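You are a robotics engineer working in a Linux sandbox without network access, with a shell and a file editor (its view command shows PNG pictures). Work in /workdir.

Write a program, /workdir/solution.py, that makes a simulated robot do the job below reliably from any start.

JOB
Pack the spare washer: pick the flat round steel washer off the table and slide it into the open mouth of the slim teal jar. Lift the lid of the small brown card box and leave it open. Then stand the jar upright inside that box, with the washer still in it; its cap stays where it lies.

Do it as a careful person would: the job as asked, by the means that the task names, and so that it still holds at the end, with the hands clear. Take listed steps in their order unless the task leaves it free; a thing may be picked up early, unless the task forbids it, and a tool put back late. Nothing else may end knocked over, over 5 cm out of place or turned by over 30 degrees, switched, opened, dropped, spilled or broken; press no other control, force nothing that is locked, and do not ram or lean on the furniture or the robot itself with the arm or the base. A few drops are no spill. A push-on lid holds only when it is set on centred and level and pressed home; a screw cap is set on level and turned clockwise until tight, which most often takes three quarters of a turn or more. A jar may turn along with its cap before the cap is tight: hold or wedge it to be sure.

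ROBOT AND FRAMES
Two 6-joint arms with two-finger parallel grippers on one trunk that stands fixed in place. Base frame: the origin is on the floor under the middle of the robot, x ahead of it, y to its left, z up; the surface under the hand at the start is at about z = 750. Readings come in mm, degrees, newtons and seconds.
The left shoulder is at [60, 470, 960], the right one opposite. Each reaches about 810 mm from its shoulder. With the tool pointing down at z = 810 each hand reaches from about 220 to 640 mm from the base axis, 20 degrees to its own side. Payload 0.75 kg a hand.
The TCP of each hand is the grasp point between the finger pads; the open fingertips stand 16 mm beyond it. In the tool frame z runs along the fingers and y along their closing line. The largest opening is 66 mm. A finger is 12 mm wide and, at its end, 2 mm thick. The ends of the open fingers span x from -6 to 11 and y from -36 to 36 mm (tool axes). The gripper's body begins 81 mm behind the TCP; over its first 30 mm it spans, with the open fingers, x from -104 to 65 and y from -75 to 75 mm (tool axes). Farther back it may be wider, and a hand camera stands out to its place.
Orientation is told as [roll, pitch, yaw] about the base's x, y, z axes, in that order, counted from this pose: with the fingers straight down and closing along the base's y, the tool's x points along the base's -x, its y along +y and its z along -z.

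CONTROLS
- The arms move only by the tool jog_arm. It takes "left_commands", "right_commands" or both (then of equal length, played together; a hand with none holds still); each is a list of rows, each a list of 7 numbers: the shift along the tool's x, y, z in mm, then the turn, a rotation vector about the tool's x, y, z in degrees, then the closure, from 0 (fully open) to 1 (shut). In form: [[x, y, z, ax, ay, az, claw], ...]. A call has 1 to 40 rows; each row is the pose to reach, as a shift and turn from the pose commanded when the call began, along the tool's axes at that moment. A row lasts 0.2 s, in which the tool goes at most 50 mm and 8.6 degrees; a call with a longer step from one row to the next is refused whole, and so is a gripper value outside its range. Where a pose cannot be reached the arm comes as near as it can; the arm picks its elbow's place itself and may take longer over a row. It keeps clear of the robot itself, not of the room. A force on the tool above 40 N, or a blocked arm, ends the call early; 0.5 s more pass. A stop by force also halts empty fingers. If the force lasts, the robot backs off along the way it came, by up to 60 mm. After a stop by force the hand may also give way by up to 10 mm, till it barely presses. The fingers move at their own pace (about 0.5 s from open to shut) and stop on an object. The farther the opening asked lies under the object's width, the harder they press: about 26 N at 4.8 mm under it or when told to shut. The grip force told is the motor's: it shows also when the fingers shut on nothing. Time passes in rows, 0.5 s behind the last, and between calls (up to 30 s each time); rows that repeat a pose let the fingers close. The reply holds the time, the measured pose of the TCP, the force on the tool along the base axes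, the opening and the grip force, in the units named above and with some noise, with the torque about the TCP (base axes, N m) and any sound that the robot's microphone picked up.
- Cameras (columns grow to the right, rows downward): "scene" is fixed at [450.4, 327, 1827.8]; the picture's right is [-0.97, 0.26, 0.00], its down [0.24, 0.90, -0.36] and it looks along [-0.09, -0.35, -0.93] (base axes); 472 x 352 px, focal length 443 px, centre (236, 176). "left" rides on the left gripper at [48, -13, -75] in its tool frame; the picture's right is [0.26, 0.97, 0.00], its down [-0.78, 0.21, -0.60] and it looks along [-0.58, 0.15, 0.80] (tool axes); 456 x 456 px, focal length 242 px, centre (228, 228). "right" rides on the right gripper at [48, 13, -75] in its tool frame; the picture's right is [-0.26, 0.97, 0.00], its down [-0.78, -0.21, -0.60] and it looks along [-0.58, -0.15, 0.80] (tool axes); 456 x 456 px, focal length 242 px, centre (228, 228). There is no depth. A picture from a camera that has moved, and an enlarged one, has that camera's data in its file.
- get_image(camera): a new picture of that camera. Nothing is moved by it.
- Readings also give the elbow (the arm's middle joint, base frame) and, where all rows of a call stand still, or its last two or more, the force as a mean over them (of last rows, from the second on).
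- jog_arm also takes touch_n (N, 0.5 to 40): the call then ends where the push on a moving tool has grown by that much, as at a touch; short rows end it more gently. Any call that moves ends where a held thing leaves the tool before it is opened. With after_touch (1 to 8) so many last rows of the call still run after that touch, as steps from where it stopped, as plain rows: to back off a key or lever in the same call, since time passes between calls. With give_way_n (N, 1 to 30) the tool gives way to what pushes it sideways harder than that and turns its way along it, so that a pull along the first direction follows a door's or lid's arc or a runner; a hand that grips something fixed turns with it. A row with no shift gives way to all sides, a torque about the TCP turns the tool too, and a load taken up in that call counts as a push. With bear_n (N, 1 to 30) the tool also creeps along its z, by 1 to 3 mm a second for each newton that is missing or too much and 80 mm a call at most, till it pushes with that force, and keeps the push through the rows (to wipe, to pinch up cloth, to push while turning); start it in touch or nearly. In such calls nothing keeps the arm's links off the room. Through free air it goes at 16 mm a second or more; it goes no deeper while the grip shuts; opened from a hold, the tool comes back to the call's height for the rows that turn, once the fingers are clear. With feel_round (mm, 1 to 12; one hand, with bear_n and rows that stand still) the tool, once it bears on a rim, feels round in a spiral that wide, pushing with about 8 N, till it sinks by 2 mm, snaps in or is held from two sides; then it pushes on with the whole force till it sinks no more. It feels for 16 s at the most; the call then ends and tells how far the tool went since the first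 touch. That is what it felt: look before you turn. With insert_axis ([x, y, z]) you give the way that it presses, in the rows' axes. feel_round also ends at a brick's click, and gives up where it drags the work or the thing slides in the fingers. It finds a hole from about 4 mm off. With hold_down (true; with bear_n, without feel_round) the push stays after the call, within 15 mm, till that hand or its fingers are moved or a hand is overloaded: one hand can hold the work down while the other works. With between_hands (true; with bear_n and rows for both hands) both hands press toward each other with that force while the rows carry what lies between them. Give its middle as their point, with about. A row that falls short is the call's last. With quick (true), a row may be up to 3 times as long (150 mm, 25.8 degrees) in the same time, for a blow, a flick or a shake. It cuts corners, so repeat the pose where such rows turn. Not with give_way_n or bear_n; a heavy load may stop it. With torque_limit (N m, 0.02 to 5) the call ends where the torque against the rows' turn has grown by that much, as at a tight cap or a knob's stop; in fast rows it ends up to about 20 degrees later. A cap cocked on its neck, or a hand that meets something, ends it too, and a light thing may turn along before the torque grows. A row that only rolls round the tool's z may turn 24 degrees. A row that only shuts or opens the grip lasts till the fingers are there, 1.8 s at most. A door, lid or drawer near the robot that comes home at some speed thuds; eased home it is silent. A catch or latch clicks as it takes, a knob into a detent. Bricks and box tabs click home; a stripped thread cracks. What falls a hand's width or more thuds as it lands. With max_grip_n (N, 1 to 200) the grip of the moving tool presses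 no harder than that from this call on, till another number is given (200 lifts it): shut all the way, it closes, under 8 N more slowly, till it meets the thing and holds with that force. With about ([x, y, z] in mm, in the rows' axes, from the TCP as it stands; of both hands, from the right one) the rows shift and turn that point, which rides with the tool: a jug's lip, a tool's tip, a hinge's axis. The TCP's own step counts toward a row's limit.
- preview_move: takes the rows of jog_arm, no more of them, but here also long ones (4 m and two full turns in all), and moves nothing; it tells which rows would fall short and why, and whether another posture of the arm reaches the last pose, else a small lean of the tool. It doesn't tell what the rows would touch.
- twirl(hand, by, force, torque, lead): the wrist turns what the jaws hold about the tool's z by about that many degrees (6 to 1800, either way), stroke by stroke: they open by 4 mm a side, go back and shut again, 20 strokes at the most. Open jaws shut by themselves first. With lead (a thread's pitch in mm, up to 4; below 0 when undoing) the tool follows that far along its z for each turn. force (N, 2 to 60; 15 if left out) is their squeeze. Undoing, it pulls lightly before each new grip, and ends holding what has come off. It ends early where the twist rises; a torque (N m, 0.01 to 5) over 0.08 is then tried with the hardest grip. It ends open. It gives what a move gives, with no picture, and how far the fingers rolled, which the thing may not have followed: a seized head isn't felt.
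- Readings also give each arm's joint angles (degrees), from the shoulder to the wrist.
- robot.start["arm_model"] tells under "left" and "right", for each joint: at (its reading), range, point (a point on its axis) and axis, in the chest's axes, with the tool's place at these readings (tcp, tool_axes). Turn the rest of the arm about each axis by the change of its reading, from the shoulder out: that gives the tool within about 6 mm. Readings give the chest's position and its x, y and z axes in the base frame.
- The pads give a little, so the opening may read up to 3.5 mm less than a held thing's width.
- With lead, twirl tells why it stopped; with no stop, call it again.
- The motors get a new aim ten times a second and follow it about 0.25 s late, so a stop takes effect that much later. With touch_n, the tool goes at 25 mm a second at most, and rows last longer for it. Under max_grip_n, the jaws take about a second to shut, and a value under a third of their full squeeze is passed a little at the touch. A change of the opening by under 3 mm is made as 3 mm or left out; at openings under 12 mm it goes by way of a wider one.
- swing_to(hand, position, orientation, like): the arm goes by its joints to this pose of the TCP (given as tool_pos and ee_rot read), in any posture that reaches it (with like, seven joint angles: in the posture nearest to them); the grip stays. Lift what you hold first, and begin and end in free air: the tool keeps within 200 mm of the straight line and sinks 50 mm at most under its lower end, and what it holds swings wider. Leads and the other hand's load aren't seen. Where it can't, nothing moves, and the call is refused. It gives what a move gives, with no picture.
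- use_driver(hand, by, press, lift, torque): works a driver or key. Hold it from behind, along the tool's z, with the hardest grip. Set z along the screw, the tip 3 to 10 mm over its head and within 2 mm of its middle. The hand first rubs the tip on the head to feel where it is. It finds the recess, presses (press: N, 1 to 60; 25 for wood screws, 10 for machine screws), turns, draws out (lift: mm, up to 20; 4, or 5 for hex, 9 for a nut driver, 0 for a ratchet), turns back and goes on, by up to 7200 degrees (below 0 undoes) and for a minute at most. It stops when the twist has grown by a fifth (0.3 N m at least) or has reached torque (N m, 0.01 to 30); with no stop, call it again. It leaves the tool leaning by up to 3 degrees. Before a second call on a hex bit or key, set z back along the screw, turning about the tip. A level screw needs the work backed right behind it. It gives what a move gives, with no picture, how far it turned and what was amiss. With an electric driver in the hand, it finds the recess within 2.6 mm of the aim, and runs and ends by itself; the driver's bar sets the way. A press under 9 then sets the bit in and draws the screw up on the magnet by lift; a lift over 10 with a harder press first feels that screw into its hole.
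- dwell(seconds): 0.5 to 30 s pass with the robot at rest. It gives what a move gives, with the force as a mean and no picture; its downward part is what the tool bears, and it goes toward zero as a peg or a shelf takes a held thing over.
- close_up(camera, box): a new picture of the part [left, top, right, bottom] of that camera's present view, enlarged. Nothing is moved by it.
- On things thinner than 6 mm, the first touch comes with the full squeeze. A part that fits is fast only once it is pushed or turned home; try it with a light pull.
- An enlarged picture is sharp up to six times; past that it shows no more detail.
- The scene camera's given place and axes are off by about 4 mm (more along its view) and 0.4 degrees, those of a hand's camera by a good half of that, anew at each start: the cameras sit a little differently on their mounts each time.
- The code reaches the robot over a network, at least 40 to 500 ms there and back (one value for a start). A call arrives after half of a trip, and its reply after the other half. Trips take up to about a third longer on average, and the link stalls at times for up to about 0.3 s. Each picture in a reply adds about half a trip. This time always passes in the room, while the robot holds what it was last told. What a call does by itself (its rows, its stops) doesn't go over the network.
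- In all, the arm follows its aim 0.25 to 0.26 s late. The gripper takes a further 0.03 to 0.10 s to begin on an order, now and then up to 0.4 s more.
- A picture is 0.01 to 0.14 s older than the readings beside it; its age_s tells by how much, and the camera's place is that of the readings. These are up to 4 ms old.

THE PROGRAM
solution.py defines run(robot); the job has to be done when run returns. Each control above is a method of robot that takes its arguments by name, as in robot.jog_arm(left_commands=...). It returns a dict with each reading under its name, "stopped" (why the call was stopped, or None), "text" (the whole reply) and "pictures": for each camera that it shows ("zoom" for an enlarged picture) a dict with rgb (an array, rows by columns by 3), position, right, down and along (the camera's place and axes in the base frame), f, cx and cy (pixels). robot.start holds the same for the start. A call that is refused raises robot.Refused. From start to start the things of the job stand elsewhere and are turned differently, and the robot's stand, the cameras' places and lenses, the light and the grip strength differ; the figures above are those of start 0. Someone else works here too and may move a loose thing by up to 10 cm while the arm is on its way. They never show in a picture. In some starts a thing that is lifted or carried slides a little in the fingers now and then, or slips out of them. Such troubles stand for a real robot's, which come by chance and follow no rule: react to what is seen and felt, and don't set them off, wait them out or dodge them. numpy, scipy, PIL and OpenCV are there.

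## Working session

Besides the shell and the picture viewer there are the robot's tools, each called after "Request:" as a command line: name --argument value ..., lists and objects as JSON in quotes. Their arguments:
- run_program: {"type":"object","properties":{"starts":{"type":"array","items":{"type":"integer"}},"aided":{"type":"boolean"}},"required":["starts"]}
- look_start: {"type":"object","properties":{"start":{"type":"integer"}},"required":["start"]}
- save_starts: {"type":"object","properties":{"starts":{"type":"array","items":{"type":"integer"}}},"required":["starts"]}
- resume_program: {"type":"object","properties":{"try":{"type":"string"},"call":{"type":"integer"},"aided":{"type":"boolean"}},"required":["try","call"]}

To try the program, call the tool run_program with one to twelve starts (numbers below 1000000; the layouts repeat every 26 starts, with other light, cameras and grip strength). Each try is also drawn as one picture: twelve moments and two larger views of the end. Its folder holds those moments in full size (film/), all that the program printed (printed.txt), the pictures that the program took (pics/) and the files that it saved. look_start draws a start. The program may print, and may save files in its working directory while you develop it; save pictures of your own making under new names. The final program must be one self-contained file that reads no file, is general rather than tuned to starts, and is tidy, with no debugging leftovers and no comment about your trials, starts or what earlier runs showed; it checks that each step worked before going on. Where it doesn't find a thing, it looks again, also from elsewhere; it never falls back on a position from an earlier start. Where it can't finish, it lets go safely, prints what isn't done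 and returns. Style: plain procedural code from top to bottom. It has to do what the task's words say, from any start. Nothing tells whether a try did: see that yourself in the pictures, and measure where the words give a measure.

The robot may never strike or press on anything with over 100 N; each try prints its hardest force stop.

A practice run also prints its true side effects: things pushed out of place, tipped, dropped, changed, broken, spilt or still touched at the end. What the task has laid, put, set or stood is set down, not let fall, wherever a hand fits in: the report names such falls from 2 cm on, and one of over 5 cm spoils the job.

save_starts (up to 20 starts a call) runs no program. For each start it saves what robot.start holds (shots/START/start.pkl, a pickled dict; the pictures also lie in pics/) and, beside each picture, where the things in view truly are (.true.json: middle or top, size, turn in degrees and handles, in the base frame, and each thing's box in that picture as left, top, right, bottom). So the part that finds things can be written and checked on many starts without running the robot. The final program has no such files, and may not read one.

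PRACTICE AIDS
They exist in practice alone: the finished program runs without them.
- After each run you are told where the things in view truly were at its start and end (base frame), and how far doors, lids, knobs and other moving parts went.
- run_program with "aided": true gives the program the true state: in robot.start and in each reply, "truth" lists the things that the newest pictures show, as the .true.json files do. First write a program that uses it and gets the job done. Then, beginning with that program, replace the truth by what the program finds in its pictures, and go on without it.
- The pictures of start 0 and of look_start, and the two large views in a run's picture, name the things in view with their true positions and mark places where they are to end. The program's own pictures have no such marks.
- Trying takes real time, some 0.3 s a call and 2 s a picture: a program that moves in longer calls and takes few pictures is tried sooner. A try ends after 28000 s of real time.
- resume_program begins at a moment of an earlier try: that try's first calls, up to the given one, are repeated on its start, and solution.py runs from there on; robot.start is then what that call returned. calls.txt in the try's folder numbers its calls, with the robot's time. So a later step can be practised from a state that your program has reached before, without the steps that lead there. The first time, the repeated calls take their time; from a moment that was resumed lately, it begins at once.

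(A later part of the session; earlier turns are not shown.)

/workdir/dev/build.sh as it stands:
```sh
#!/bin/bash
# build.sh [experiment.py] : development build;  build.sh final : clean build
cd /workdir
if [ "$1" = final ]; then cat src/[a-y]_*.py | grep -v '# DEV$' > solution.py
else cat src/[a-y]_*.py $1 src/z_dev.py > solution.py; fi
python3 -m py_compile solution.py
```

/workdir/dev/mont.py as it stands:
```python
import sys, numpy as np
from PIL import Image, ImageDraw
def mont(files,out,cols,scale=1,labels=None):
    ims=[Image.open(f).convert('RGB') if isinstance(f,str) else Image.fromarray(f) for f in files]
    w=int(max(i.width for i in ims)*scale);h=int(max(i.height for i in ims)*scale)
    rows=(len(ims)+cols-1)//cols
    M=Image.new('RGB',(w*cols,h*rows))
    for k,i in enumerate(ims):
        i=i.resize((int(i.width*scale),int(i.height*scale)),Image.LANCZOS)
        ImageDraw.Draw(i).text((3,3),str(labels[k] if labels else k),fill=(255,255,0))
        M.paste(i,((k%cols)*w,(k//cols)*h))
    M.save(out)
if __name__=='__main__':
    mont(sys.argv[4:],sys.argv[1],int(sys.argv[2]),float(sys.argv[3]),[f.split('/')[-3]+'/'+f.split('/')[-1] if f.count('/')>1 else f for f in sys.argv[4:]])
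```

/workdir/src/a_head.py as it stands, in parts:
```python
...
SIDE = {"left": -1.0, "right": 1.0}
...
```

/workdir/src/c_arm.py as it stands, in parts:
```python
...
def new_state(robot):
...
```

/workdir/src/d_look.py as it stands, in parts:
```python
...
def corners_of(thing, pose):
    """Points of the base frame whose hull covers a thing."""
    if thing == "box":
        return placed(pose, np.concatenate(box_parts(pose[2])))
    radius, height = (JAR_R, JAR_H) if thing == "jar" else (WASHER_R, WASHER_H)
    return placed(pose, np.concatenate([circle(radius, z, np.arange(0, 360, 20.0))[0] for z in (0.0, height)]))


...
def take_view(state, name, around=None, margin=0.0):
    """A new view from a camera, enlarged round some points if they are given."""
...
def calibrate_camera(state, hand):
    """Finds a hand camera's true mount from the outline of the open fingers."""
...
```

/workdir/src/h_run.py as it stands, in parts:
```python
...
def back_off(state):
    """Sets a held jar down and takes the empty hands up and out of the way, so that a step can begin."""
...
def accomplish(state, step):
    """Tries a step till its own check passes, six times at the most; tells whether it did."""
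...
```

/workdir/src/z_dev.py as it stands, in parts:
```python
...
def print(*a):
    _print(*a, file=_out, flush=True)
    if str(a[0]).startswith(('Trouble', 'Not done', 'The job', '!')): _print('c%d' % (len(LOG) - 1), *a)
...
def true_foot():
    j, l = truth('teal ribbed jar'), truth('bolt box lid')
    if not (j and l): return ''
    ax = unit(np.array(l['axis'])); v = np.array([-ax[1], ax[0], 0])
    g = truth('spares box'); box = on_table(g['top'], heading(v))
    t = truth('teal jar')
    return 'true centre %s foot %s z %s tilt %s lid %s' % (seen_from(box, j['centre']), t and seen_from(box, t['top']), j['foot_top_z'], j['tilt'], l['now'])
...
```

View /tmp/m.png

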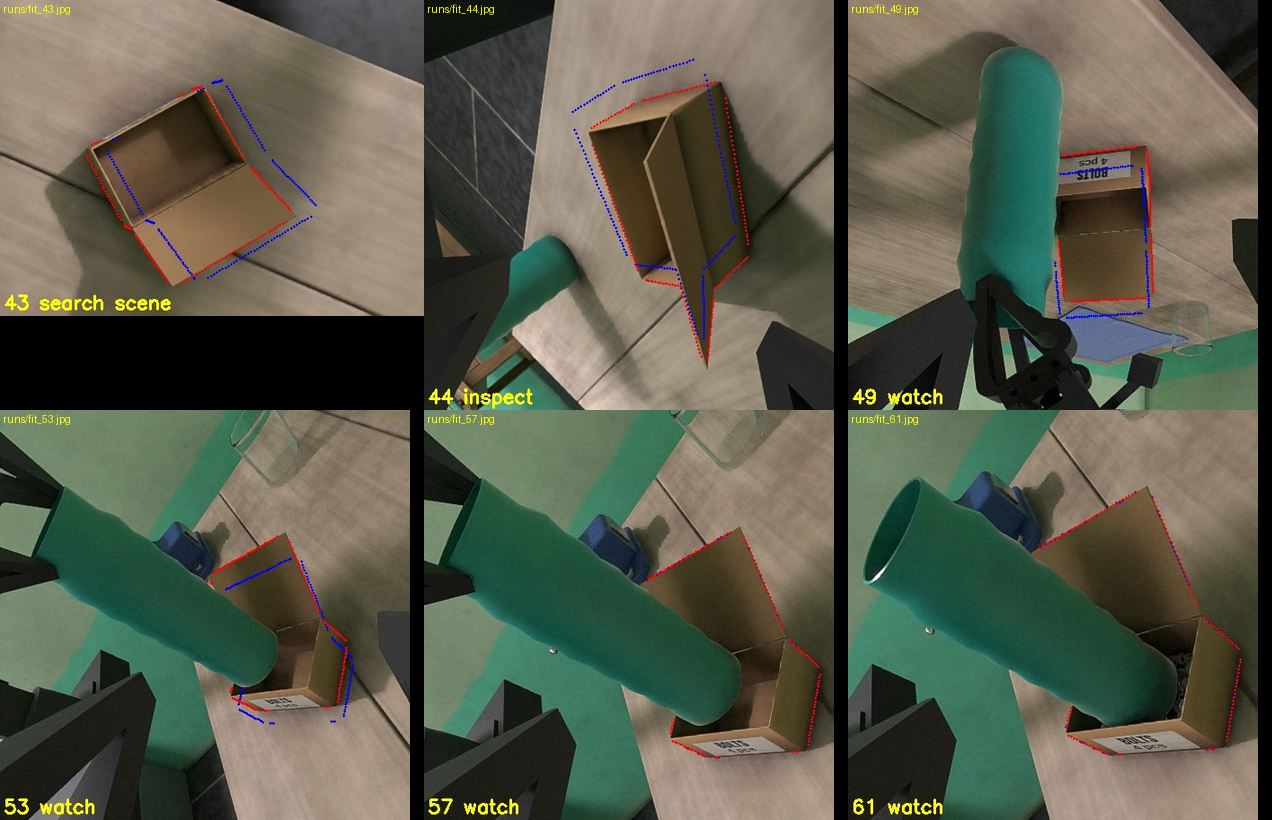

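```bash
cd /workdir; ls -lt dev | head -50; ls runs | tr '\n' ' '; for f in dev/x*.py; do echo "== $f"; head -25 $f | cut -c1-160; done | head -190
```

```text
total 9452
-rw-r--r-- 1 agent agent    1697 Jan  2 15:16 d1.txt
-rw-r--r-- 1 agent agent    1677 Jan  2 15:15 d0.txt
-rw-r--r-- 1 agent agent    1363 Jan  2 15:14 t_edge.py
-rw-r--r-- 1 agent agent     528 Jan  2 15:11 x8.py
-rw-r--r-- 1 agent agent    3560 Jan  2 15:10 dry.py
-rw-r--r-- 1 agent agent     497 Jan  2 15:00 x7.py
-rw-r--r-- 1 agent agent     884 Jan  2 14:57 t_fric2.py
-rw-r--r-- 1 agent agent     978 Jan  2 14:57 t_fric.py
-rw-r--r-- 1 agent agent 1388696 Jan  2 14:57 m1.png
-rw-r--r-- 1 agent agent     523 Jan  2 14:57 t_stop.py
-rw-r--r-- 1 agent agent    1322 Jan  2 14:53 x6.py
-rw-r--r-- 1 agent agent     186 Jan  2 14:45 dry2.sh
-rw-r--r-- 1 agent agent     137 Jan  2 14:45 sub.py
-rw-r--r-- 1 agent agent    1462 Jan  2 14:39 t_prof3.py
-rw-r--r-- 1 agent agent     848 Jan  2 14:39 t_v.py
-rw-r--r-- 1 agent agent    1091 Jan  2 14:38 t_prof2.py
-rw-r--r-- 1 agent agent    2116 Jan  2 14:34 t_prof.py
-rw-r--r-- 1 agent agent    1088 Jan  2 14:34 refit.py
-rw-r--r-- 1 agent agent 2447852 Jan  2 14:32 m2.png
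-rw-r--r-- 1 agent agent     983 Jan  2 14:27 x5.py
-rw-r--r-- 1 agent agent    1024 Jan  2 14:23 x4.py
-rw-r--r-- 1 agent agent    1272 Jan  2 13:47 x3.py
-rw-r--r-- 1 agent agent     413 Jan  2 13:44 moves.py
-rw-r--r-- 1 agent agent     176 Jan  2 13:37 t2.py
-rw-r--r-- 1 agent agent     852 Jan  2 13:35 core.py
-rw-r--r-- 1 agent agent     742 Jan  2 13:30 t_hook.py
-rw-r--r-- 1 agent agent     573 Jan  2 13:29 t_top.py
-rw-r--r-- 1 agent agent     544 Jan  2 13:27 t_geo.py
-rw-r--r-- 1 agent agent    2437 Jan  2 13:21 x2.py
-rw-r--r-- 1 agent agent    2076 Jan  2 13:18 t_cal.py
-rw-r--r-- 1 agent agent    2247 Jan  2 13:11 x1.py
-rwxr-xr-x 1 agent agent     272 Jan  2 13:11 build.sh
-rw-r--r-- 1 agent agent     460 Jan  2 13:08 t_find.py
-rw-r--r-- 1 agent agent     841 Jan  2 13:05 col.py
-rw-r--r-- 1 agent agent    3452 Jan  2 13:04 jarprof.py
-rw-r--r-- 1 agent agent    1626 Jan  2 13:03 fing4.py
-rw-r--r-- 1 agent agent    2752 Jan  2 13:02 fing3.py
-rw-r--r-- 1 agent agent    1028 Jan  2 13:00 fing2.py
-rw-r--r-- 1 agent agent    1089 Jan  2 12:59 fing.py
-rw-r--r-- 1 agent agent    5189 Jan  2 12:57 lib1.py
-rw-r--r-- 1 agent agent 1908397 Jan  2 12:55 m_start16.png
-rw-r--r-- 1 agent agent 1922547 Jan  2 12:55 m_start2.png
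-rw-r--r-- 1 agent agent 1815086 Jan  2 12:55 m_start3.png
-rw-r--r-- 1 agent agent    3869 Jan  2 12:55 ef.py
-rw-r--r-- 1 agent agent    1220 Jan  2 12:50 kin.py
-rw-r--r-- 1 agent agent    1469 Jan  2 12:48 lib0.py
-rw-r--r-- 1 agent agent    1115 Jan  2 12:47 truth.py
-rw-r--r-- 1 agent agent     793 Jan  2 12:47 mont.py
-rw-r--r-- 1 agent agent     631 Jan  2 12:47 list.py
003_start1 004_start1 004_start12 005_start16 005_start2 005_start3 006_start23 007_start23 007_start6 008_start10 009_start10 010_start6 011_start6 012_start10 012_start6 013_start3 013_start6 014_start3 014_start6 015_start10 015_start3 016_start10 017_start10 018_start10 018_start12 018_start3 018_start4 019_start12 019_start3 019_start4 020_start12 021_start30 021_start34 021_start37 021_start38 021_start40 021_start45 022_start52 022_start53 022_start54 022_start56 022_start57 022_start59 022_start60 022_start61 022_start63 022_start65 022_start66 022_start67 == dev/x1.py
def run(robot):
    state = new_state(robot)
    hp = hand_pose(state, 'left')
    take_view(state, 'scene', placed(hp, block(-120, 80, -90, 90, -200, 16)), 10)
    for hand in SIDE: park(state, hand)
    for thing, name in (('washer', 'washer'), ('jar', 'teal ribbed jar'), ('box', 'bolt box')):
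        state[thing] = search_view(state, 'scene', thing)
        print(thing, state[thing][0], round(heading(state[thing][1][:, 0])), truth(name))
    h = 'right'
    w = state['washer'][0]
    R = hand_down(heading(w-shoulder_of(h)), 0)
    at = lambda z: (w + [0, 0, z] - R @ [TIP_X, 0, TIP_Z], R)
    travel(state, h, joints_to_reach(state, h, at(110)))
    fix_on(state, h, 'washer', True)
    print(state[h]['calibrated'], state[h]['camera']['eye'])
    for z in (110, 60, 30, 30, 12):
        print('miss', settle(state, h, at(z)))
        fix_on(state, h, 'washer')
        print(state[h]['shift'], turn_vector(state[h]['twist']))
    set_fingers(state, h, 42)
    fix_on(state, h, 'washer')
    settle(state, h, at(10), 1.5)
    glide(state, h, [at(-4)], 20)
    print('down', seen_from(hand_pose(state, h), w), state['readings']['right_contact_force'])
    fix_on(state, h, 'washer')
== dev/x2.py
def hook_rotation(azimuth, lean, side):
    z = rot_z(azimuth) @ rot_y(-lean) @ -UP
    y = side * (rot_z(azimuth) @ rot_y(-lean) @ [-1.0, 0, 0])
    return np.stack([np.cross(y, z), y, z], 1)

def tr():
    a, b = truth('bolt box lid'), truth('bolt box')
    print('   truth', a and {k: v for k, v in a.items() if k not in ('name', 'size', 'axis', 'kind')}, b and (b['centre'], b['yaw'], b['tilt']))

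def run(robot):
    state = new_state(robot)
    for hand in SIDE: calibrate_camera(state, hand)
    for hand in SIDE: park(state, hand)
    for thing, name in (('jar', 'teal ribbed jar'), ('box', 'bolt box')):
        state[thing] = search_view(state, 'scene', thing)
        print(thing, state[thing][0], round(heading(state[thing][1][:, 0])), truth(name))
    tr()
    h = 'left'
    l = truth('bolt box lid'); v = unit((np.array(l['handles'][0]) - l['pivot'])[:2])
    box = state['box'] = on_table(np.array(l['pivot'][:2]) + 36 * v, heading(v))
    side = 1
    R = box[1] @ hook_rotation(180, 40, side)
    tip = np.array([TIP_X, side * 33.3, TIP_Z])
    at = lambda p: (placed(box, p) - R @ tip, R)
    print(joints_to_reach(state, h, at([90, 0, 110])), joints_to_reach(state, h, at([38, 0, 38])), joints_to_reach(state, h, at([-76, 0, 98])))
== dev/x3.py
def jac(hand, q):
    p0, R0 = tool_at(hand, q); J = []
    for e in np.eye(6):
        p, R = tool_at(hand, q + 0.01 * e)
        J.append([*((p - p0) / 1000 / np.radians(0.01)), *(turn_vector(R @ R0.T) / 0.01)])
    return np.array(J)
def run(robot):
    state = new_state(robot)
    park(state, 'right')
    h = 'left'
    rec = []
    def go(aims, tag):
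        run_rows(state, h, aims)
        q = read_joints(state, h); r = state['readings']
        rec.append((tag, len(aims), aims[-1].copy(), q, jac(h, q) @ [*r[h + '_contact_force'], *r[h + '_wrist_torque']], r['time_s']))
    for q0 in ([5, 42, 45, 0, 55, 0], [5, 5, 100, 0, 45, 0]):
        q0 = np.array(q0, float)
        travel(state, h, q0)
        a = state[h]['aim'].copy()
        go([a], 'rest')
        d = np.array([0.08, 0.3, 0.12, 0.06, 0.1, 0.1])
        for sign, n in ((-1, 16), (1, 16), (-1, 16), (1, 16)):
            for k in range(n):
                a = a + sign * d
                go([a], 'ramp')
== dev/x4.py
def run(robot):
    state = new_state(robot)
    calibrate_camera(state, 'left')
    state['box'] = (*on_table([569, 192], 144), 121.0)
    find(state, 'box'); find(state, 'jar')
    h = 'left'
    rotation = hand_down(heading(state['box'][1][:, 0]) + 180, 0)
    def over(y, z): return tips_at(placed(state['box'], [10, y, z]), rotation)
    travel(state, h, joints_to_reach(state, h, over(0, 150)))
    fix_on(state, h, 'box', first=True)
    set_fingers(state, h, 10)
    for y in (0, -30, 30):
        settle(state, h, over(y, 70), 3); fix_on(state, h, 'box')
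        for z in (55, 45, 35, 25, 15, 8, 0):
            glide(state, h, [over(y, z)], 20)
            try: fix_on(state, h, 'box')
            except Trouble: pass
            print('probe', y, z, seen_from(state['box'], placed(hand_pose(state, h), [TIP_X, 0, TIP_Z])), state['readings']['left_contact_force'])
            if seen_from(state['box'], placed(hand_pose(state, h), [TIP_X, 0, TIP_Z]))[2] > z + 9: break
        glide(state, h, [over(y, 70)], 40)
== dev/x5.py
def run(robot):
    state = new_state(robot)
    h = 'left'
    state[h]['claw'] = 1.0
    def show(tag):
        robot.get_image(camera='right')
        print(tag, state['readings']['left_tool_pos'], state['readings']['left_contact_force'], true_foot())
    show('start')
    R = read_pose(state, h)[1]
    down = R.T @ -UP
    still = [[0, 0, 0, 0, 0, 0, 1]] * 10
    for f in (8, 15):
        state['readings'] = robot.jog_arm(left_commands=still, bear_n=f, insert_axis=list(down)); show('bear %d' % f)
    rows = [[0, 0, 0, *(down * a), 1] for a in (3, 6, 9, 6, 3, 0, -3, -6, -9, -6, -3, 0) * 3]
    state['readings'] = robot.jog_arm(left_commands=rows, bear_n=12, insert_axis=list(down)); show('twist')
    state['readings'] = robot.jog_arm(left_commands=[[0, 0, 0, 0, 0, 0, 0]] * 6); show('open')
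    state['readings'] = robot.jog_arm(left_commands=[[0, 0, -8 * k, 0, 0, 0, 0] for k in range(1, 10)]); show('back')
    state['readings'] = robot.dwell(seconds=10); show('wait')
== dev/x6.py
def run(robot):
    state = new_state(robot)
    for hand in SIDE: calibrate_camera(state, hand)
    back_off(state); find(state, "jar"); find(state, "box"); find_front(state)
    hand, way = plan_hook(state)
    travel(state, hand, joints_to_reach(state, hand, hook_path(state["box"], hand, *way)[0]))
    fix_on(state, hand, "box", first=True)
    settle(state, hand, hook_path(state["box"], hand, *way)[1], 3.0)
    fix_on(state, hand, "box")
    settle_on(state, hand, "box", hook_path(state["box"], hand, *way)[2], 2.0, 40)
    path = hook_path(state["box"], hand, *way)
    b0 = true_box()[0]
    settle(state, hand, path[3], 1.8, 20)
    travel(state, other(hand), posture_to_look(state, other(hand), [(abs(az - 250) / 3, eye_at(state["box"][0], az, 25, d)) for az in range(200, 320, 10) for d 
    for k, pose in enumerate(path[3:]):
        if k: glide(state, hand, [pose], 35)
        take_view(state, other(hand), corners_of("box", (*state["box"][:2], 100)), 25)
        b, z, tilt = true_box()
        print('!', k, 'lid', b[2], 'box', seen_from(b0, b[0])[:2], round(heading((b0[1].T @ b[1])[:, 0])), z, tilt, 'tip', seen_from(state["box"], placed(hand_p
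== dev/x7.py
def run(robot):
    state = new_state(robot)
    back_off(state)
    h = 'left'
    travel(state, h, np.array([18.0, 42, 47, 34, 66, 34]))
    a = tool_at(h, np.array([17.4, 55.9, 27.5, 34.7, 69.2, 34.7])); b = tool_at(h, np.array([18.4, 50, 42.6, 35.3, 64.2, 31.9]))
    for k in range(10):
        p = (a, b)[k % 2]
        s = glide(state, h, [p], 20 + 10 * (k // 2))
        print('!', k, bool(s), p[0] - hand_pose(state, h)[0], read_joints(state, h), state['readings']['left_contact_force'])
== dev/x8.py
def run(robot):
    state = new_state(robot)
    for hand in SIDE: calibrate_camera(state, hand)
    b0 = true_box()[0]
    _swing = swing_lid_up
    def swing(state):
        try: return _swing(state)
        finally:
            robot.get_image(camera='scene'); b = true_box()[0]
            print('! swung', b[2], 'box moved', seen_from(b0, b[0])[:2], round(heading((b0[1].T @ b[1])[:, 0])))
    globals()['swing_lid_up'] = swing
    ok = accomplish(state, open_lid)
    print('! end', ok, state['box'][2], true_box()[0][2])
```

```bash
cd /workdir; python3 dev/mont.py /tmp/m.png 3 1.0 runs/022_start67/fit_{57,59,61}.jpg runs/022_start65/fit_{38,40,42}.jpg; sed -n 148,170p runs/022_start67/calls.txt | cut -c1-200
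```

```text
148 283.8 s jog_arm
149 283.9 s close_up
150 285.0 s jog_arm
151 285.1 s close_up
152 286.6 s jog_arm
153 286.8 s close_up
154 287.9 s jog_arm
155 288.9 s jog_arm
156 289.9 s jog_arm
157 290.9 s jog_arm
158 291.9 s jog_arm
159 293.0 s jog_arm
160 294.0 s jog_arm
161 296.6 s jog_arm
162 301.1 s jog_arm
163 301.2 s close_up
164 304.3 s jog_arm
165 306.5 s jog_arm
166 312.4 s jog_arm
```

View /tmp/m.png

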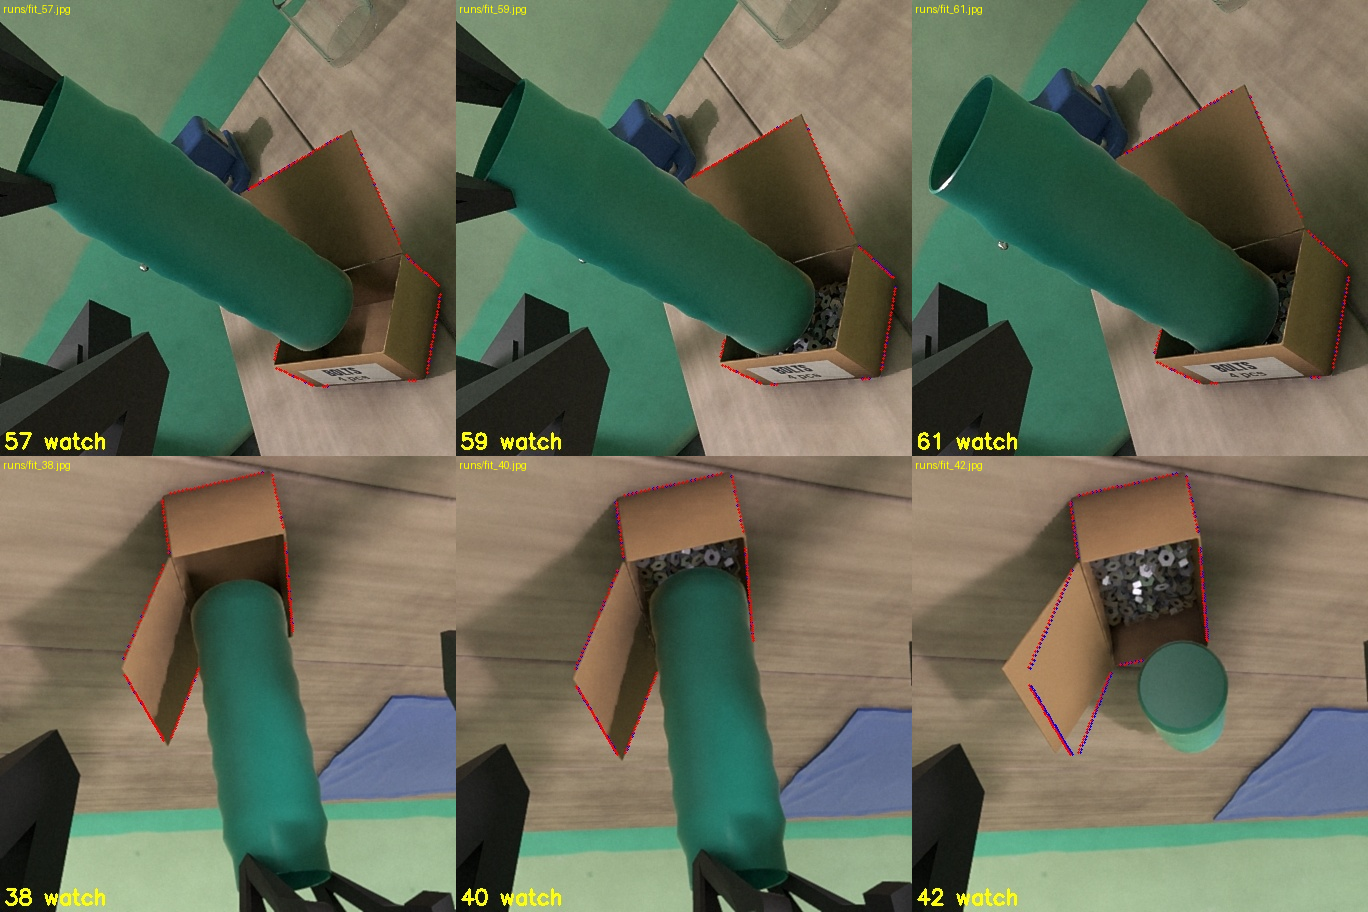

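```bash
cd /workdir; grep -l "probe" runs/*/dev.txt; grep -h "probe" runs/*/dev.txt | cut -c1-160; grep -h -A8 "^start" runs/*/dev.txt | cut -c1-220 | head -20
```

```text
(no output)
```

```bash
cd /workdir; grep -l "probe\|^twist" runs/*/*.txt; grep -h "probe" runs/*/printed.txt | cut -c1-160; grep -h -A8 "^start" runs/*/printed.txt | cut -c1-220 | head -20
```

```text
runs/016_start10/printed.txt
runs/017_start10/printed.txt
probe 0 55 [ 7.2 -0.8 62.7] [32.1, -15.6, -3.2]
probe 0 45 [12.2  0.2 41.4] [-7.6, 4.9, 3.8]
probe 0 35 [ 9.2 -2.6 34.6] [-19.5, 10.0, 3.4]
probe 0 25 [ 9.9 -0.  24.4] [-25.2, 13.5, 2.7]
probe 0 15 [10.6  0.4 14.4] [-4.2, 2.6, 5.0]
probe 0 8 [ 9.8 -0.1 10.1] [7.0, -3.4, 4.0]
probe 0 0 [8.5 0.1 4.3] [-26.5, 15.2, 7.9]
probe -30 55 [  9.5 -30.2  53.7] [-20.6, 10.5, 2.9]
probe -30 45 [ 10.3 -29.8  44.1] [-5.2, 1.7, 3.6]
probe -30 35 [  9.5 -31.2  36.1] [4.9, -2.8, 5.1]
probe -30 25 [ 10.5 -30.4  25.5] [3.1, -0.4, 4.7]
probe -30 15 [  9.2 -29.7  15. ] [3.1, -0.8, 4.2]
probe -30 8 [  9.3 -30.3   9.6] [5.4, -2.6, 5.0]
probe -30 0 [  8.9 -30.4   4.4] [22.2, -10.0, 12.2]
probe 30 55 [13.1 30.2 47. ] [11.6, -6.6, 4.7]
probe 30 45 [13.6 30.1 41.3] [-20.4, 11.2, 1.8]
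probe 30 35 [ 7.2 29.6 37.1] [9.0, -5.2, 4.5]
probe 30 25 [ 8.  30.3 26.9] [7.1, -3.6, 5.0]
probe 30 15 [11.  28.9 14.2] [-15.2, 7.7, 4.0]
probe 30 8 [12.4 30.8  6.7] [-23.8, 14.2, 4.7]
probe 30 0 [10.2 30.4  4.4] [-25.4, 14.0, 9.2]
start [571.1, 186.7, 967.1] [12.9, -6.7, 13.3] true centre [ -4.5   2.9 120. ] foot [-1.2  1.6 26. ] z [771.0, 969.0] tilt 2 lid 121.5
bear 8 [571.2, 186.6, 967.1] [10.6, -4.9, 13.7] true centre [ -4.5   2.9 120. ] foot [-1.2  1.6 26. ] z [771.0, 969.0] tilt 2 lid 121.6
bear 15 [573.2, 185.6, 966.3] [11.5, -7.0, 20.3] true centre [ -5.3   2.3 119. ] foot [-1.2  1.6 26. ] z [770.0, 969.0] tilt 3 lid 121.6
twist [574.8, 186.7, 961.7] [12.1, -7.1, 22.1] true centre [ -5.6   1.  117. ] foot [ 0.  0. 24.] z [767.0, 967.0] tilt 3 lid 121.8
open [569.6, 188.9, 936.8] [2.5, -1.4, 4.1] true centre [ -2.8   0.5 120. ] foot [-0.2 -1.4 26. ] z [771.0, 969.0] tilt 2 lid 121.8
back [533.3, 208.4, 974.9] [16.1, -8.7, -1.6] true centre [ -1.9  -2.5 119. ] foot [ 0.3 -2.2 26. ] z [771.0, 968.0] tilt 2 lid 121.8
wait [533.1, 208.5, 974.7] [16.8, -8.3, -1.8] true centre [ -1.9  -2.5 119. ] foot [ 0.3 -2.2 26. ] z [771.0, 968.0] tilt 2 lid 121.8
```

View /workdir/runs/022_start52/film.png

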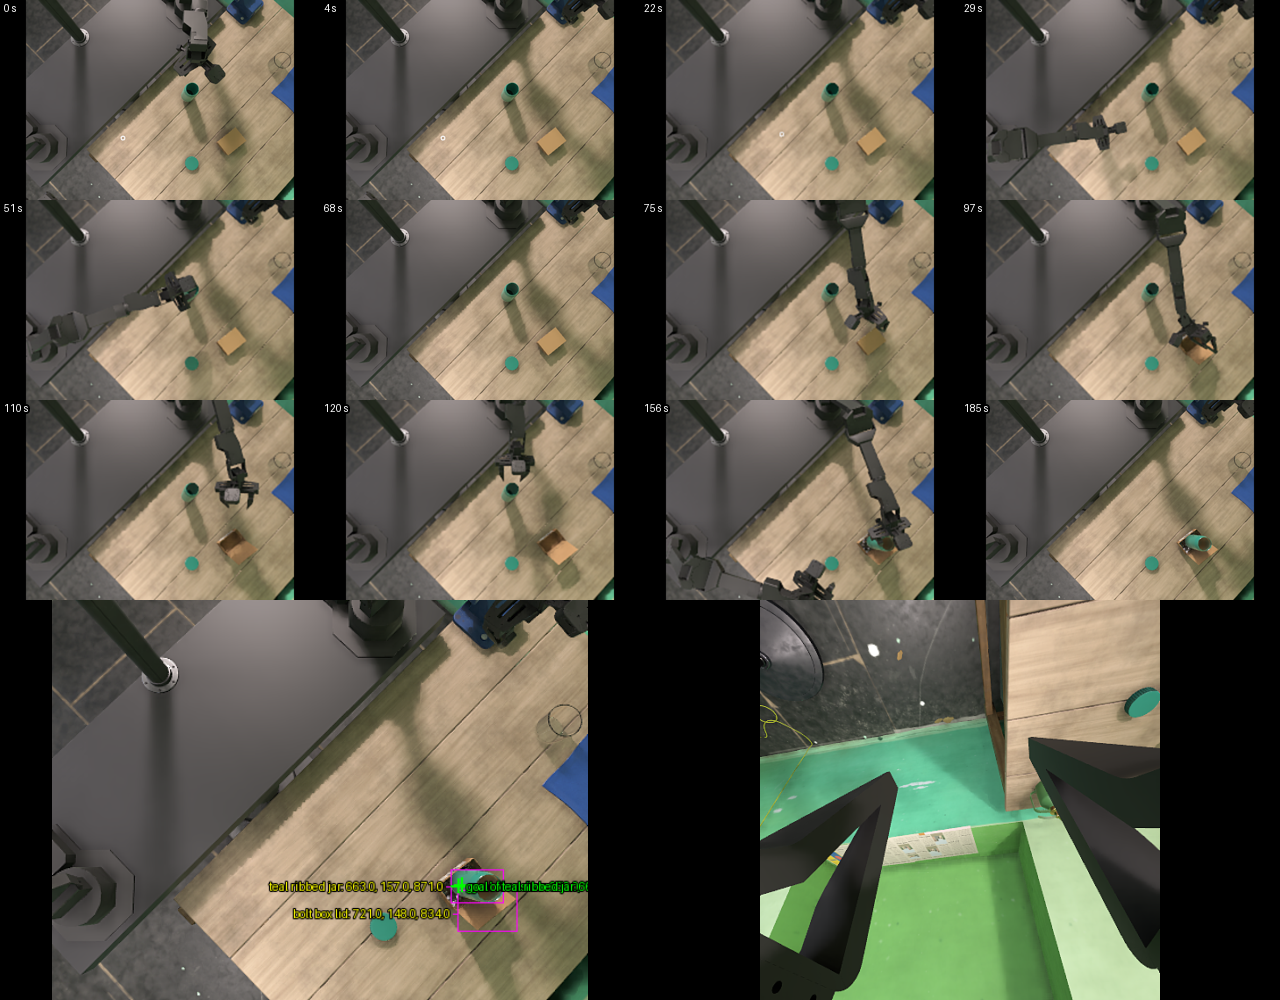

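```bash
cd /workdir; ls start0 start0/pics; python3 -c "
from PIL import Image
im=Image.open('start0/pics/000_scene.png'); print(im.size); im.resize((im.width*3,im.height*3),Image.LANCZOS).save('/tmp/m.png')"; grep -il goal -r start0 shots/0* runs/022_start52/*.txt | head
```

```text
start0:
pics

start0/pics:
000_left.json
000_left.png
000_right.json
000_right.png
000_scene.json
000_scene.png
(472, 352)
shots/0/start.pkl
```

View /tmp/m.png

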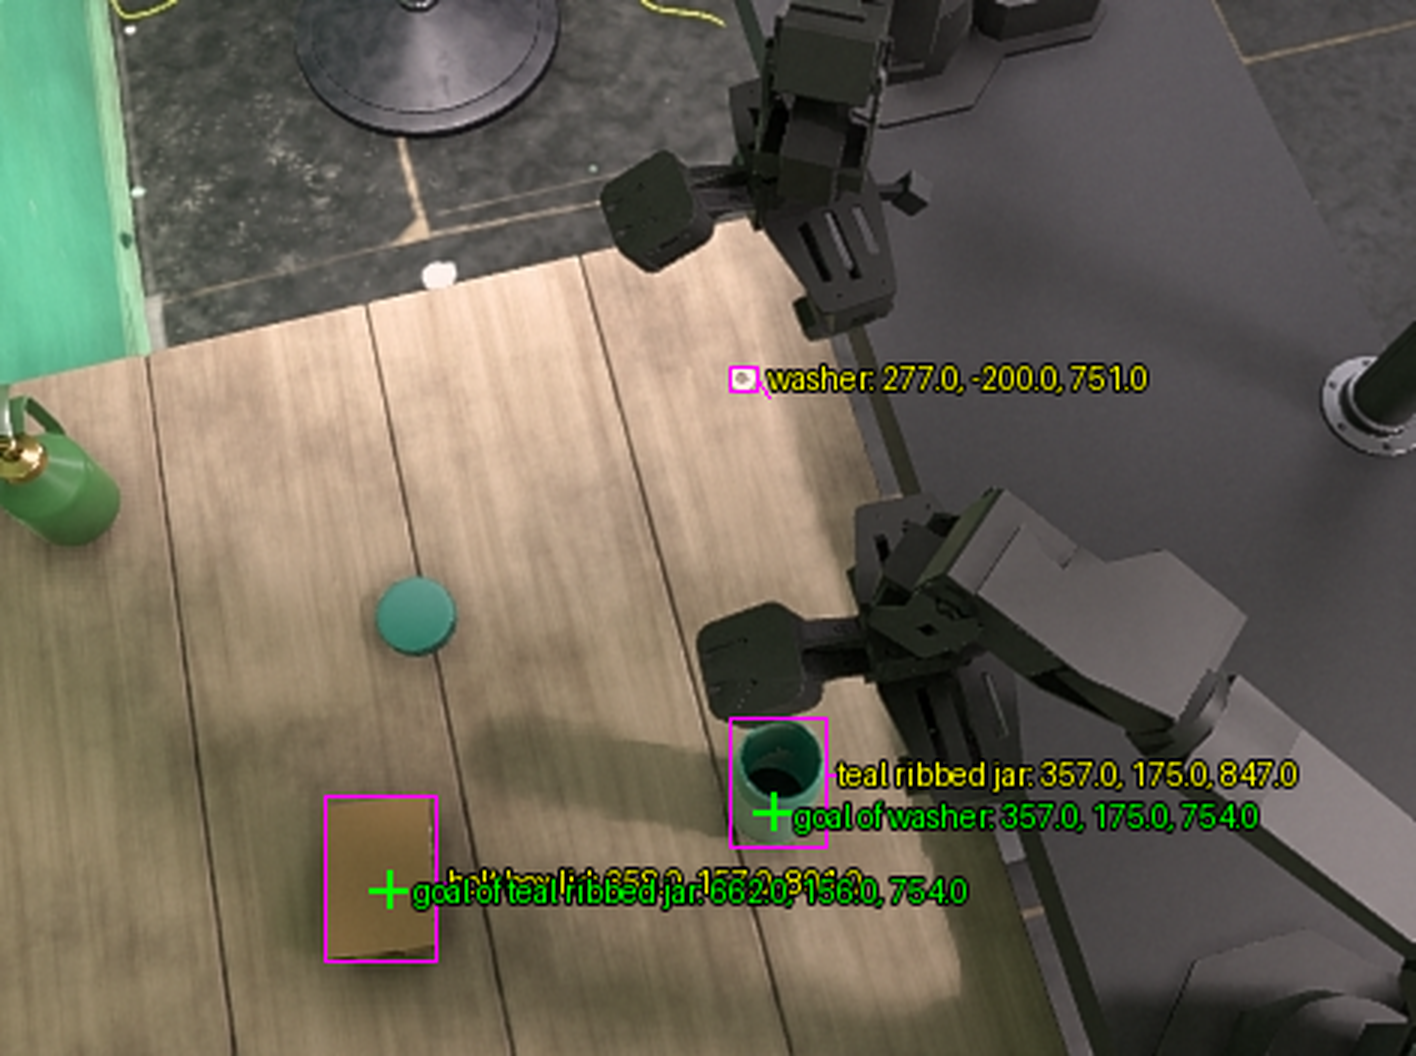

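```bash
cd /workdir; ls runs/016_start10 runs/016_start10/film | tr '\n' ' '; head -30 runs/016_start10/printed.txt | cut -c1-150; python3 dev/mont.py /tmp/m.png 4 0.75 runs/016_start10/fit_{02,04,06,08,10,12,17,25}.jpg
```

```text
runs/016_start10: calls.txt film film.png fit_00.jpg fit_01.jpg fit_02.jpg fit_03.jpg fit_04.jpg fit_05.jpg fit_06.jpg fit_07.jpg fit_08.jpg fit_09.jpg fit_10.jpg fit_11.jpg fit_12.jpg fit_13.jpg fit_14.jpg fit_15.jpg fit_16.jpg fit_17.jpg fit_18.jpg fit_19.jpg fit_20.jpg fit_21.jpg fit_22.jpg fit_23.jpg fit_24.jpg fit_25.jpg fit_26.jpg log.pkl pics printed.txt solution.py  runs/016_start10/film: 00_0s.png 01_22s.png 02_35s.png 03_57s.png 04_76s.png 05_93s.png 06_108s.png 07_124s.png 08_136s.png 09_164s.png 10_187s.png 11_212s.png  0 c3 search scene box 0.9 [12.1 18.8 -0. ] [ 0.5 -0.3  4.8] 121.5
 1 c5 search scene jar 0.98 [8.2 3.7 0. ] [ 0.3 -0.   0. ]
 2 c7 fix left box 0.89 [-2.  -5.   0.5] [-0.4  1.7 -3.7] 123.5
      settle left [ -1.8  -1.9 -85.1] -> [-3.5 -1.4 -2.1] [-0.1  0.6 -0.2]
      settle left [-3.5 -1.4 -2.1] -> [ 1.9 -1.6  4.8] [-0.6 -0.6  0.2]
      settle left [ 1.9 -1.6  4.8] -> [0.6 0.2 0.7] [-0.3 -0.5  0.4]
 3 c12 fix left box 0.9 [ 0.7 -2.3 -0.2] [-0.4 -0.9 -0.1] 121.1
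 4 c14 fix left box 0.91 [ 0.3  0.4 -0.8] [0.3 0.  0. ] 119.3
probe 0 55 [ 7.2 -0.8 62.7] [32.1, -15.6, -3.2]
 5 c16 fix left box 0.68 [ 0.8 -0.   0. ] [-0.3  0.1 -0.6] 119.6
probe 0 45 [12.2  0.2 41.4] [-7.6, 4.9, 3.8]
 6 c18 fix left box 0.75 [-1.  -0.7  0.2] [0.6 0.3 0.6] 119.6
probe 0 35 [ 9.2 -2.6 34.6] [-19.5, 10.0, 3.4]
 7 c20 fix left box 0.68 [-0.2 -0.2 -0.1] [ 0. -0.  0.] 119.8
probe 0 25 [ 9.9 -0.  24.4] [-25.2, 13.5, 2.7]
 8 c22 fix left box 0.7 [-0.3 -0.3  0.2] [ 0.2 -0.   0. ] 120.0
probe 0 15 [10.6  0.4 14.4] [-4.2, 2.6, 5.0]
 9 c24 fix left box 0.66 [0.1 0.2 0.1] [ 0.1 -0.   0. ] 119.7
probe 0 8 [ 9.8 -0.1 10.1] [7.0, -3.4, 4.0]
10 c26 fix left box 0.57 [ 2.3 -1.3 -0.1] [ 0.4 -0.   0.1] 119.7
probe 0 0 [8.5 0.1 4.3] [-26.5, 15.2, 7.9]
      settle left [17.9 23.8  0.2] -> [ 1.4 -0.2  4.9] [-0.4 -0.5  0.1]
11 c29 fix left box 0.91 [ 2.9 -2.1 -0.9] [ 0.2 -0.4 -0.4] 119.2
12 c31 fix left box 0.83 [0.4 0.7 0.6] [ 0.   0.3 -0.1] 119.2
probe -30 55 [  9.5 -30.2  53.7] [-20.6, 10.5, 2.9]
13 c33 fix left box 0.7 [-0.1 -0.2 -0.1] [-0.2  0.1  0. ] 119.7
probe -30 45 [ 10.3 -29.8  44.1] [-5.2, 1.7, 3.6]
14 c35 fix left box 0.52 [ 0.7  1.  -1.9] [ 0.3 -0.4 -0.5] 119.2
probe -30 35 [  9.5 -31.2  36.1] [4.9, -2.8, 5.1]
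15 c37 fix left box 0.44 [-0.2  1.  -0.2] [ 0.1  0.1 -0.1] 119.7
```

View /tmp/m.png

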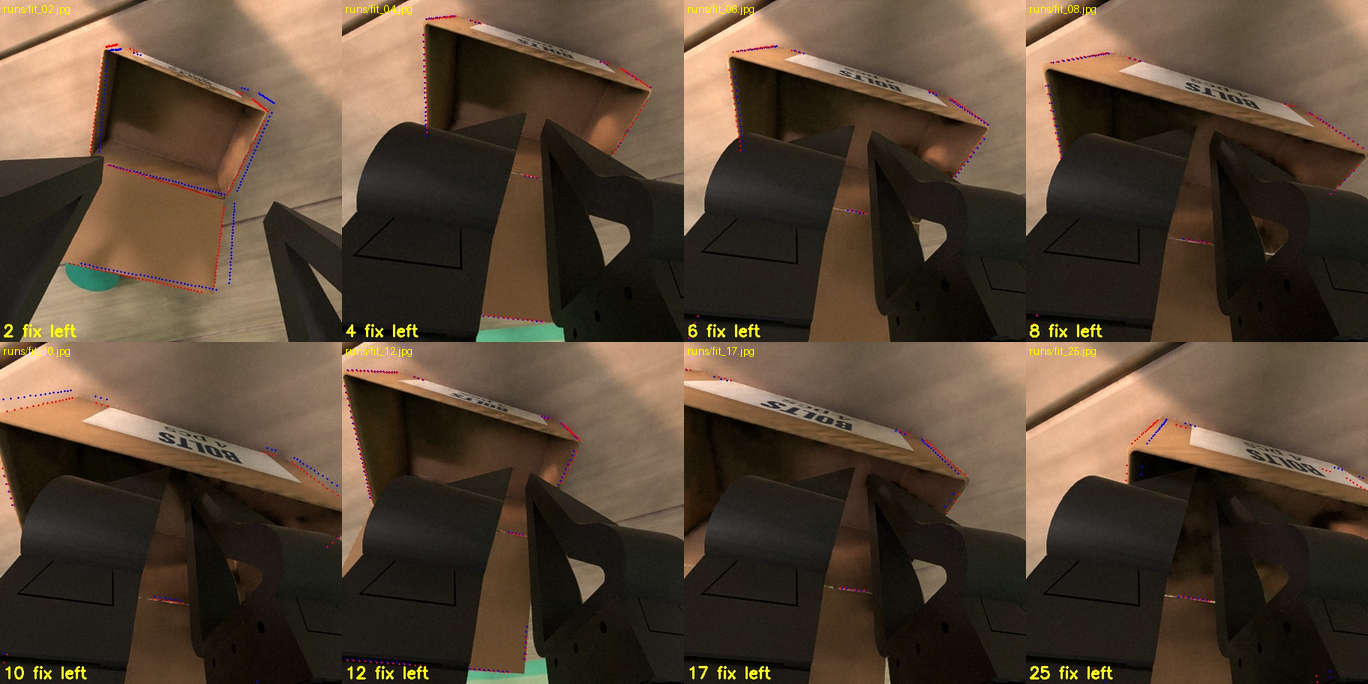

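```bash
cd /workdir; cat > dev/x9.py <<'E'
def run(robot):
    state = new_state(robot)
    for hand in SIDE: calibrate_camera(state, hand)
    print('!', accomplish(state, open_lid))
    print('!', accomplish(state, stand_jar_in_box))
    back_off(state)
    take_view(state, 'scene', corners_of('box', state['box']), 30)
    print('!', true_foot())
E
dev/build.sh dev/x9.py
```

```text
(no output)
```

Request:
run_program --starts '[52,57]' --aided true

```text
start 52: the program ran to its end; ended at 161 s after 102 calls; force stops 0; side effects: none; picture: runs/023_start52/film.png
truly, at the start (base frame, mm): washer middle [277.0, -200.0, 751.0], turned -108.0 degrees; bolt box lid middle [658.0, 157.0, 801.0], turned to -0.0 degrees (shut 0.0, open 130.0); teal ribbed jar middle [357.0, 175.0, 847.0], turned 87.0 degrees; spares box top [662.0, 156.0, 754.0], turned -98.0 degrees
truly, at the end (base frame, mm): washer middle [277.0, -200.0, 751.0], turned -108.0 degrees; teal jar top [662.0, 155.0, 778.0], turned 102.0 degrees; bolt box lid middle [721.0, 148.0, 834.0], turned to 122.6 degrees (shut 0.0, open 130.0); teal ribbed jar middle [661.0, 154.0, 871.0], turned 102.0 degrees
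truly, parts that move: bolt box lid turns from 0 (shut) to 130 (open) degrees: -0 at the start, -0 to 122.6 on the way, 122.6 at the end
c26 ! True
c48 ! stopped: stopped in row 28 (left hand): the held thing left the tool; the commanded pose is now the
c48 Trouble: the jar slipped out of the fingers
c99 ! True
c102 ! true centre [  1.7   2.2 121. ] foot [ 0.9  1.1 28. ] z [773.0, 969.0] tilt 1 lid 122.6

start 57: the program ran to its end; ended at 135 s after 72 calls; force stops 0; side effects: none; picture: runs/023_start57/film.png
truly, at the start (base frame, mm): washer middle [263.0, -149.0, 751.0], turned 37.0 degrees; bolt box lid middle [482.0, 258.0, 801.0], turned to -0.0 degrees (shut 0.0, open 130.0); teal ribbed jar middle [361.0, 114.0, 847.0], turned -144.0 degrees; spares box top [481.0, 262.0, 754.0], turned 21.0 degrees; bolt box middle [481.0, 262.0, 775.0], turned 21.0 degrees
truly, at the end (base frame, mm): washer middle [263.0, -149.0, 751.0], turned 37.0 degrees; teal jar top [475.0, 261.0, 778.0], turned -121.0 degrees; bolt box lid middle [460.0, 317.0, 835.0], turned to 119.6 degrees (shut 0.0, open 130.0); teal ribbed jar middle [477.0, 263.0, 872.0], turned -121.0 degrees
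truly, parts that move: bolt box lid turns from 0 (shut) to 130 (open) degrees: -0 at the start, -0 to 119.6 on the way, 119.6 at the end
c26 ! True
c69 ! True
c72 ! true centre [ -0.2  -3.2 122. ] foot [ 1.  -5.7 28. ] z [773.0, 970.0] tilt 1 lid 119.6
```

```bash
cd /workdir; for s in 52 57; do grep -v "settle\|error" runs/023_start$s/dev.txt | cut -c1-200 | tail -22; done; a=$(ls runs/023_start52/fit_* | tail -8 | sed -n '1p;3p;5p;7p'); b=$(ls runs/023_start57/fit_* | tail -8| sed -n '1p;3p;5p;7p');  python3 dev/mont.py /tmp/m.png 4 0.8 $a $b
```

```text
31 c84 watch box 0.94 [-0.7 -0.3  0.8] [-0.1  0.1  0.1] 122.0
32 c84 watch jar 0.78 [1.8 3.5 0.2] [-0.7  0.   0. ]
   foot [ 1.1  1.  59. ] seen [ 0.3 -2.6 59.3] tilt [-0.2  0.2] eye [ 57.8 346.  324.8] true centre [  0.   0. 157.] foot [-0.1  1.  63. ] z [809.0, 1005.0] tilt 0 lid 122.3
33 c86 watch box 0.94 [-0.1 -0.1  0. ] [-0.1  0.1  0. ] 122.0
34 c86 watch jar 0.77 [0.9 3.7 0.1] [-0.6  0.2 -0. ]
   foot [-2.1  0.6 61.6] seen [-2.7 -3.  61.6] tilt [ 0.4 -0.1] eye [ 58.1 346.2 324.3] true centre [ -2.   -0.3 159. ] foot [-3.1  0.6 66. ] z [811.0, 1007.0] tilt 1 lid 122.3
   nudge 2.1092180234129008 2.2162362387056347
   nudge 2.2162362387056347 -0.328472130694164
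35 c90 watch box 0.94 [ 0.4 -0.1 -0. ] [-0.1 -0.1 -0.1] 122.3
36 c90 watch jar 0.71 [1.7 4.  0.1] [-0.3 -0.  -0. ]
   foot [-1.  -0.3 36.3] seen [-1.8 -4.5 36.4] tilt [-0.1  0.2] eye [ 57.6 346.6 324.1] true centre [ -2.   -0.3 134. ] foot [-1.  -0.1 41. ] z [787.0, 982.0] tilt 0 lid 122.4
   down 1.9943283602769952 [-0.2  0.5 34.3] true centre [ -1.   -0.1 132. ] foot [-0.1  1.  39. ] z [784.0, 980.0] tilt 1 lid 122.4
   down 3.1023656861972313 [-1.5 -1.6 31.2] true centre [ -1.7  -2.2 129. ] foot [-0.9 -1.1 35. ] z [781.0, 977.0] tilt 0 lid 122.4
   down 3.765220810310211 [-1.8 -0.2 27.5] true centre [ -0.9  -1.1 125. ] foot [-1.  -0.1 32. ] z [777.0, 973.0] tilt 1 lid 122.4
   down 4.113629585400531 [-0.6  1.2 23.4] true centre [  0.   0. 121.] foot [-0.1  1.  28. ] z [773.0, 969.0] tilt 0 lid 122.4
   down 0.3493893833048105 [-4.   2.3 23. ] true centre [ -2.1   0.7 121. ] foot [-1.3  1.9 27. ] z [773.0, 969.0] tilt 1 lid 122.4
   down 0.8253987946219468 [-3.1  1.2 22.2] true centre [ -1.   -0.1 120. ] foot [-0.1  1.  27. ] z [772.0, 968.0] tilt 1 lid 122.4
37 c99 watch box 0.94 [-0.  -0.1 -0. ] [-0.   0.1 -0. ] 122.4
38 c99 watch jar 0.74 [-3.6  3.1  0.4] [ 0.5 -0.1  0. ]
end [ 0.9 -1.3 22.6] [  2.2  -0.7 217.6] 122.4 true centre [  1.7   2.2 121. ] foot [ 0.9  1.1 28. ] z [773.0, 969.0] tilt 1 lid 122.5
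! True
! true centre [  1.7   2.2 121. ] foot [ 0.9  1.1 28. ] z [773.0, 969.0] tilt 1 lid 122.6
19 c54 watch jar 0.88 [  1.1 -16.5   0.5] [-1.7  0.7  0. ]
   foot [ 9.2 -2.3 69.6] seen [ 9.6 -1.8 69.9] tilt [-0.9 -0.3] eye [  82.2 -357.6  317.9] true centre [  7.7  -5.1 167. ] foot [ 9.5 -5.8 74. ] z [819.0, 1016.0] tilt 1 lid 119.5
20 c56 watch box 0.95 [ 0.  -0.5 -0.3] [-0.2 -0.1  0. ] 119.4
21 c56 watch jar 0.86 [-0.1 -0.2  0.5] [ 0.   0.4 -0. ]
   foot [ 2.4 -3.6 60. ] seen [ 2.5 -3.7 60.5] tilt [0.2 0.1] eye [  83.1 -357.   317.3] true centre [  2.9  -6.5 158. ] foot [ 2.9 -6.5 65. ] z [810.0, 1006.0] tilt 0 lid 119.5
22 c58 watch box 0.92 [ 0.   0.2 -0.2] [ 0.   0.1 -0.1] 119.4
23 c58 watch jar 0.84 [-0.2 -0.9  0.5] [-0.3  0.3  0. ]
   foot [-0.5 -3.6 55.4] seen [-0.2 -4.2 55.9] tilt [0.2 0.1] eye [  83.4 -357.2  317.4] true centre [ -0.3  -6.3 154. ] foot [-0.7 -7.2 60. ] z [806.0, 1001.0] tilt 0 lid 119.5
24 c60 watch box 0.96 [ 0.1 -0.2  0.2] [-0.1 -0.1 -0. ] 119.2
25 c60 watch jar 0.78 [0.5 0.4 0.1] [ 0.   0.3 -0. ]
   foot [-0.1 -2.3 41.1] seen [-0.2 -1.6 41.2] tilt [ 0.2 -0.1] eye [  84.1 -356.8  317.4] true centre [ -0.9  -5.  139. ] foot [ 0.1 -5.4 46. ] z [792.0, 987.0] tilt 0 lid 119.5
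   down 3.8872519950685955 [-0.1 -1.3 37.2] true centre [ -0.5  -4.1 135. ] foot [-0.5 -4.1 42. ] z [788.0, 983.0] tilt 0 lid 119.5
   down 4.294300733715318 [-0.3 -1.7 32.9] true centre [ -0.9  -5.  131. ] foot [-0.9 -5.  38. ] z [783.0, 979.0] tilt 0 lid 119.5
   down 4.401674591308733 [ 0.6 -2.8 28.5] true centre [  0.1  -5.4 127. ] foot [ 0.1 -5.4 33. ] z [779.0, 974.0] tilt 0 lid 119.5
   down 4.520402428363809 [-0.8 -2.6 24. ] true centre [ -0.9  -5.  123. ] foot [-1.2 -6.  29. ] z [775.0, 970.0] tilt 0 lid 119.5
   down 1.1553546782848798 [ 1.7 -0.5 22.9] true centre [ -0.5  -4.1 121. ] foot [ 0.8 -3.5 28. ] z [774.0, 969.0] tilt 0 lid 119.5
   down 0.3681291032905847 [ 2.3  0.2 22.5] true centre [ -0.2  -3.2 121. ] foot [ 0.8 -3.5 27. ] z [773.0, 968.0] tilt 0 lid 119.5
26 c69 watch box 0.96 [-0.  -0.1 -0. ] [-0.   0.   0.1] 119.3
27 c69 watch jar 0.84 [-2.6  0.6  1.2] [-0.2  1.6 -0. ]
end [ 0.8 -2.  23.7] [  0.3   2.  218.6] 119.3 true centre [ -0.2  -3.2 122. ] foot [ 1.  -5.7 28. ] z [773.0, 970.0] tilt 1 lid 119.6
! True
! true centre [ -0.2  -3.2 122. ] foot [ 1.  -5.7 28. ] z [773.0, 970.0] tilt 1 lid 119.6
```

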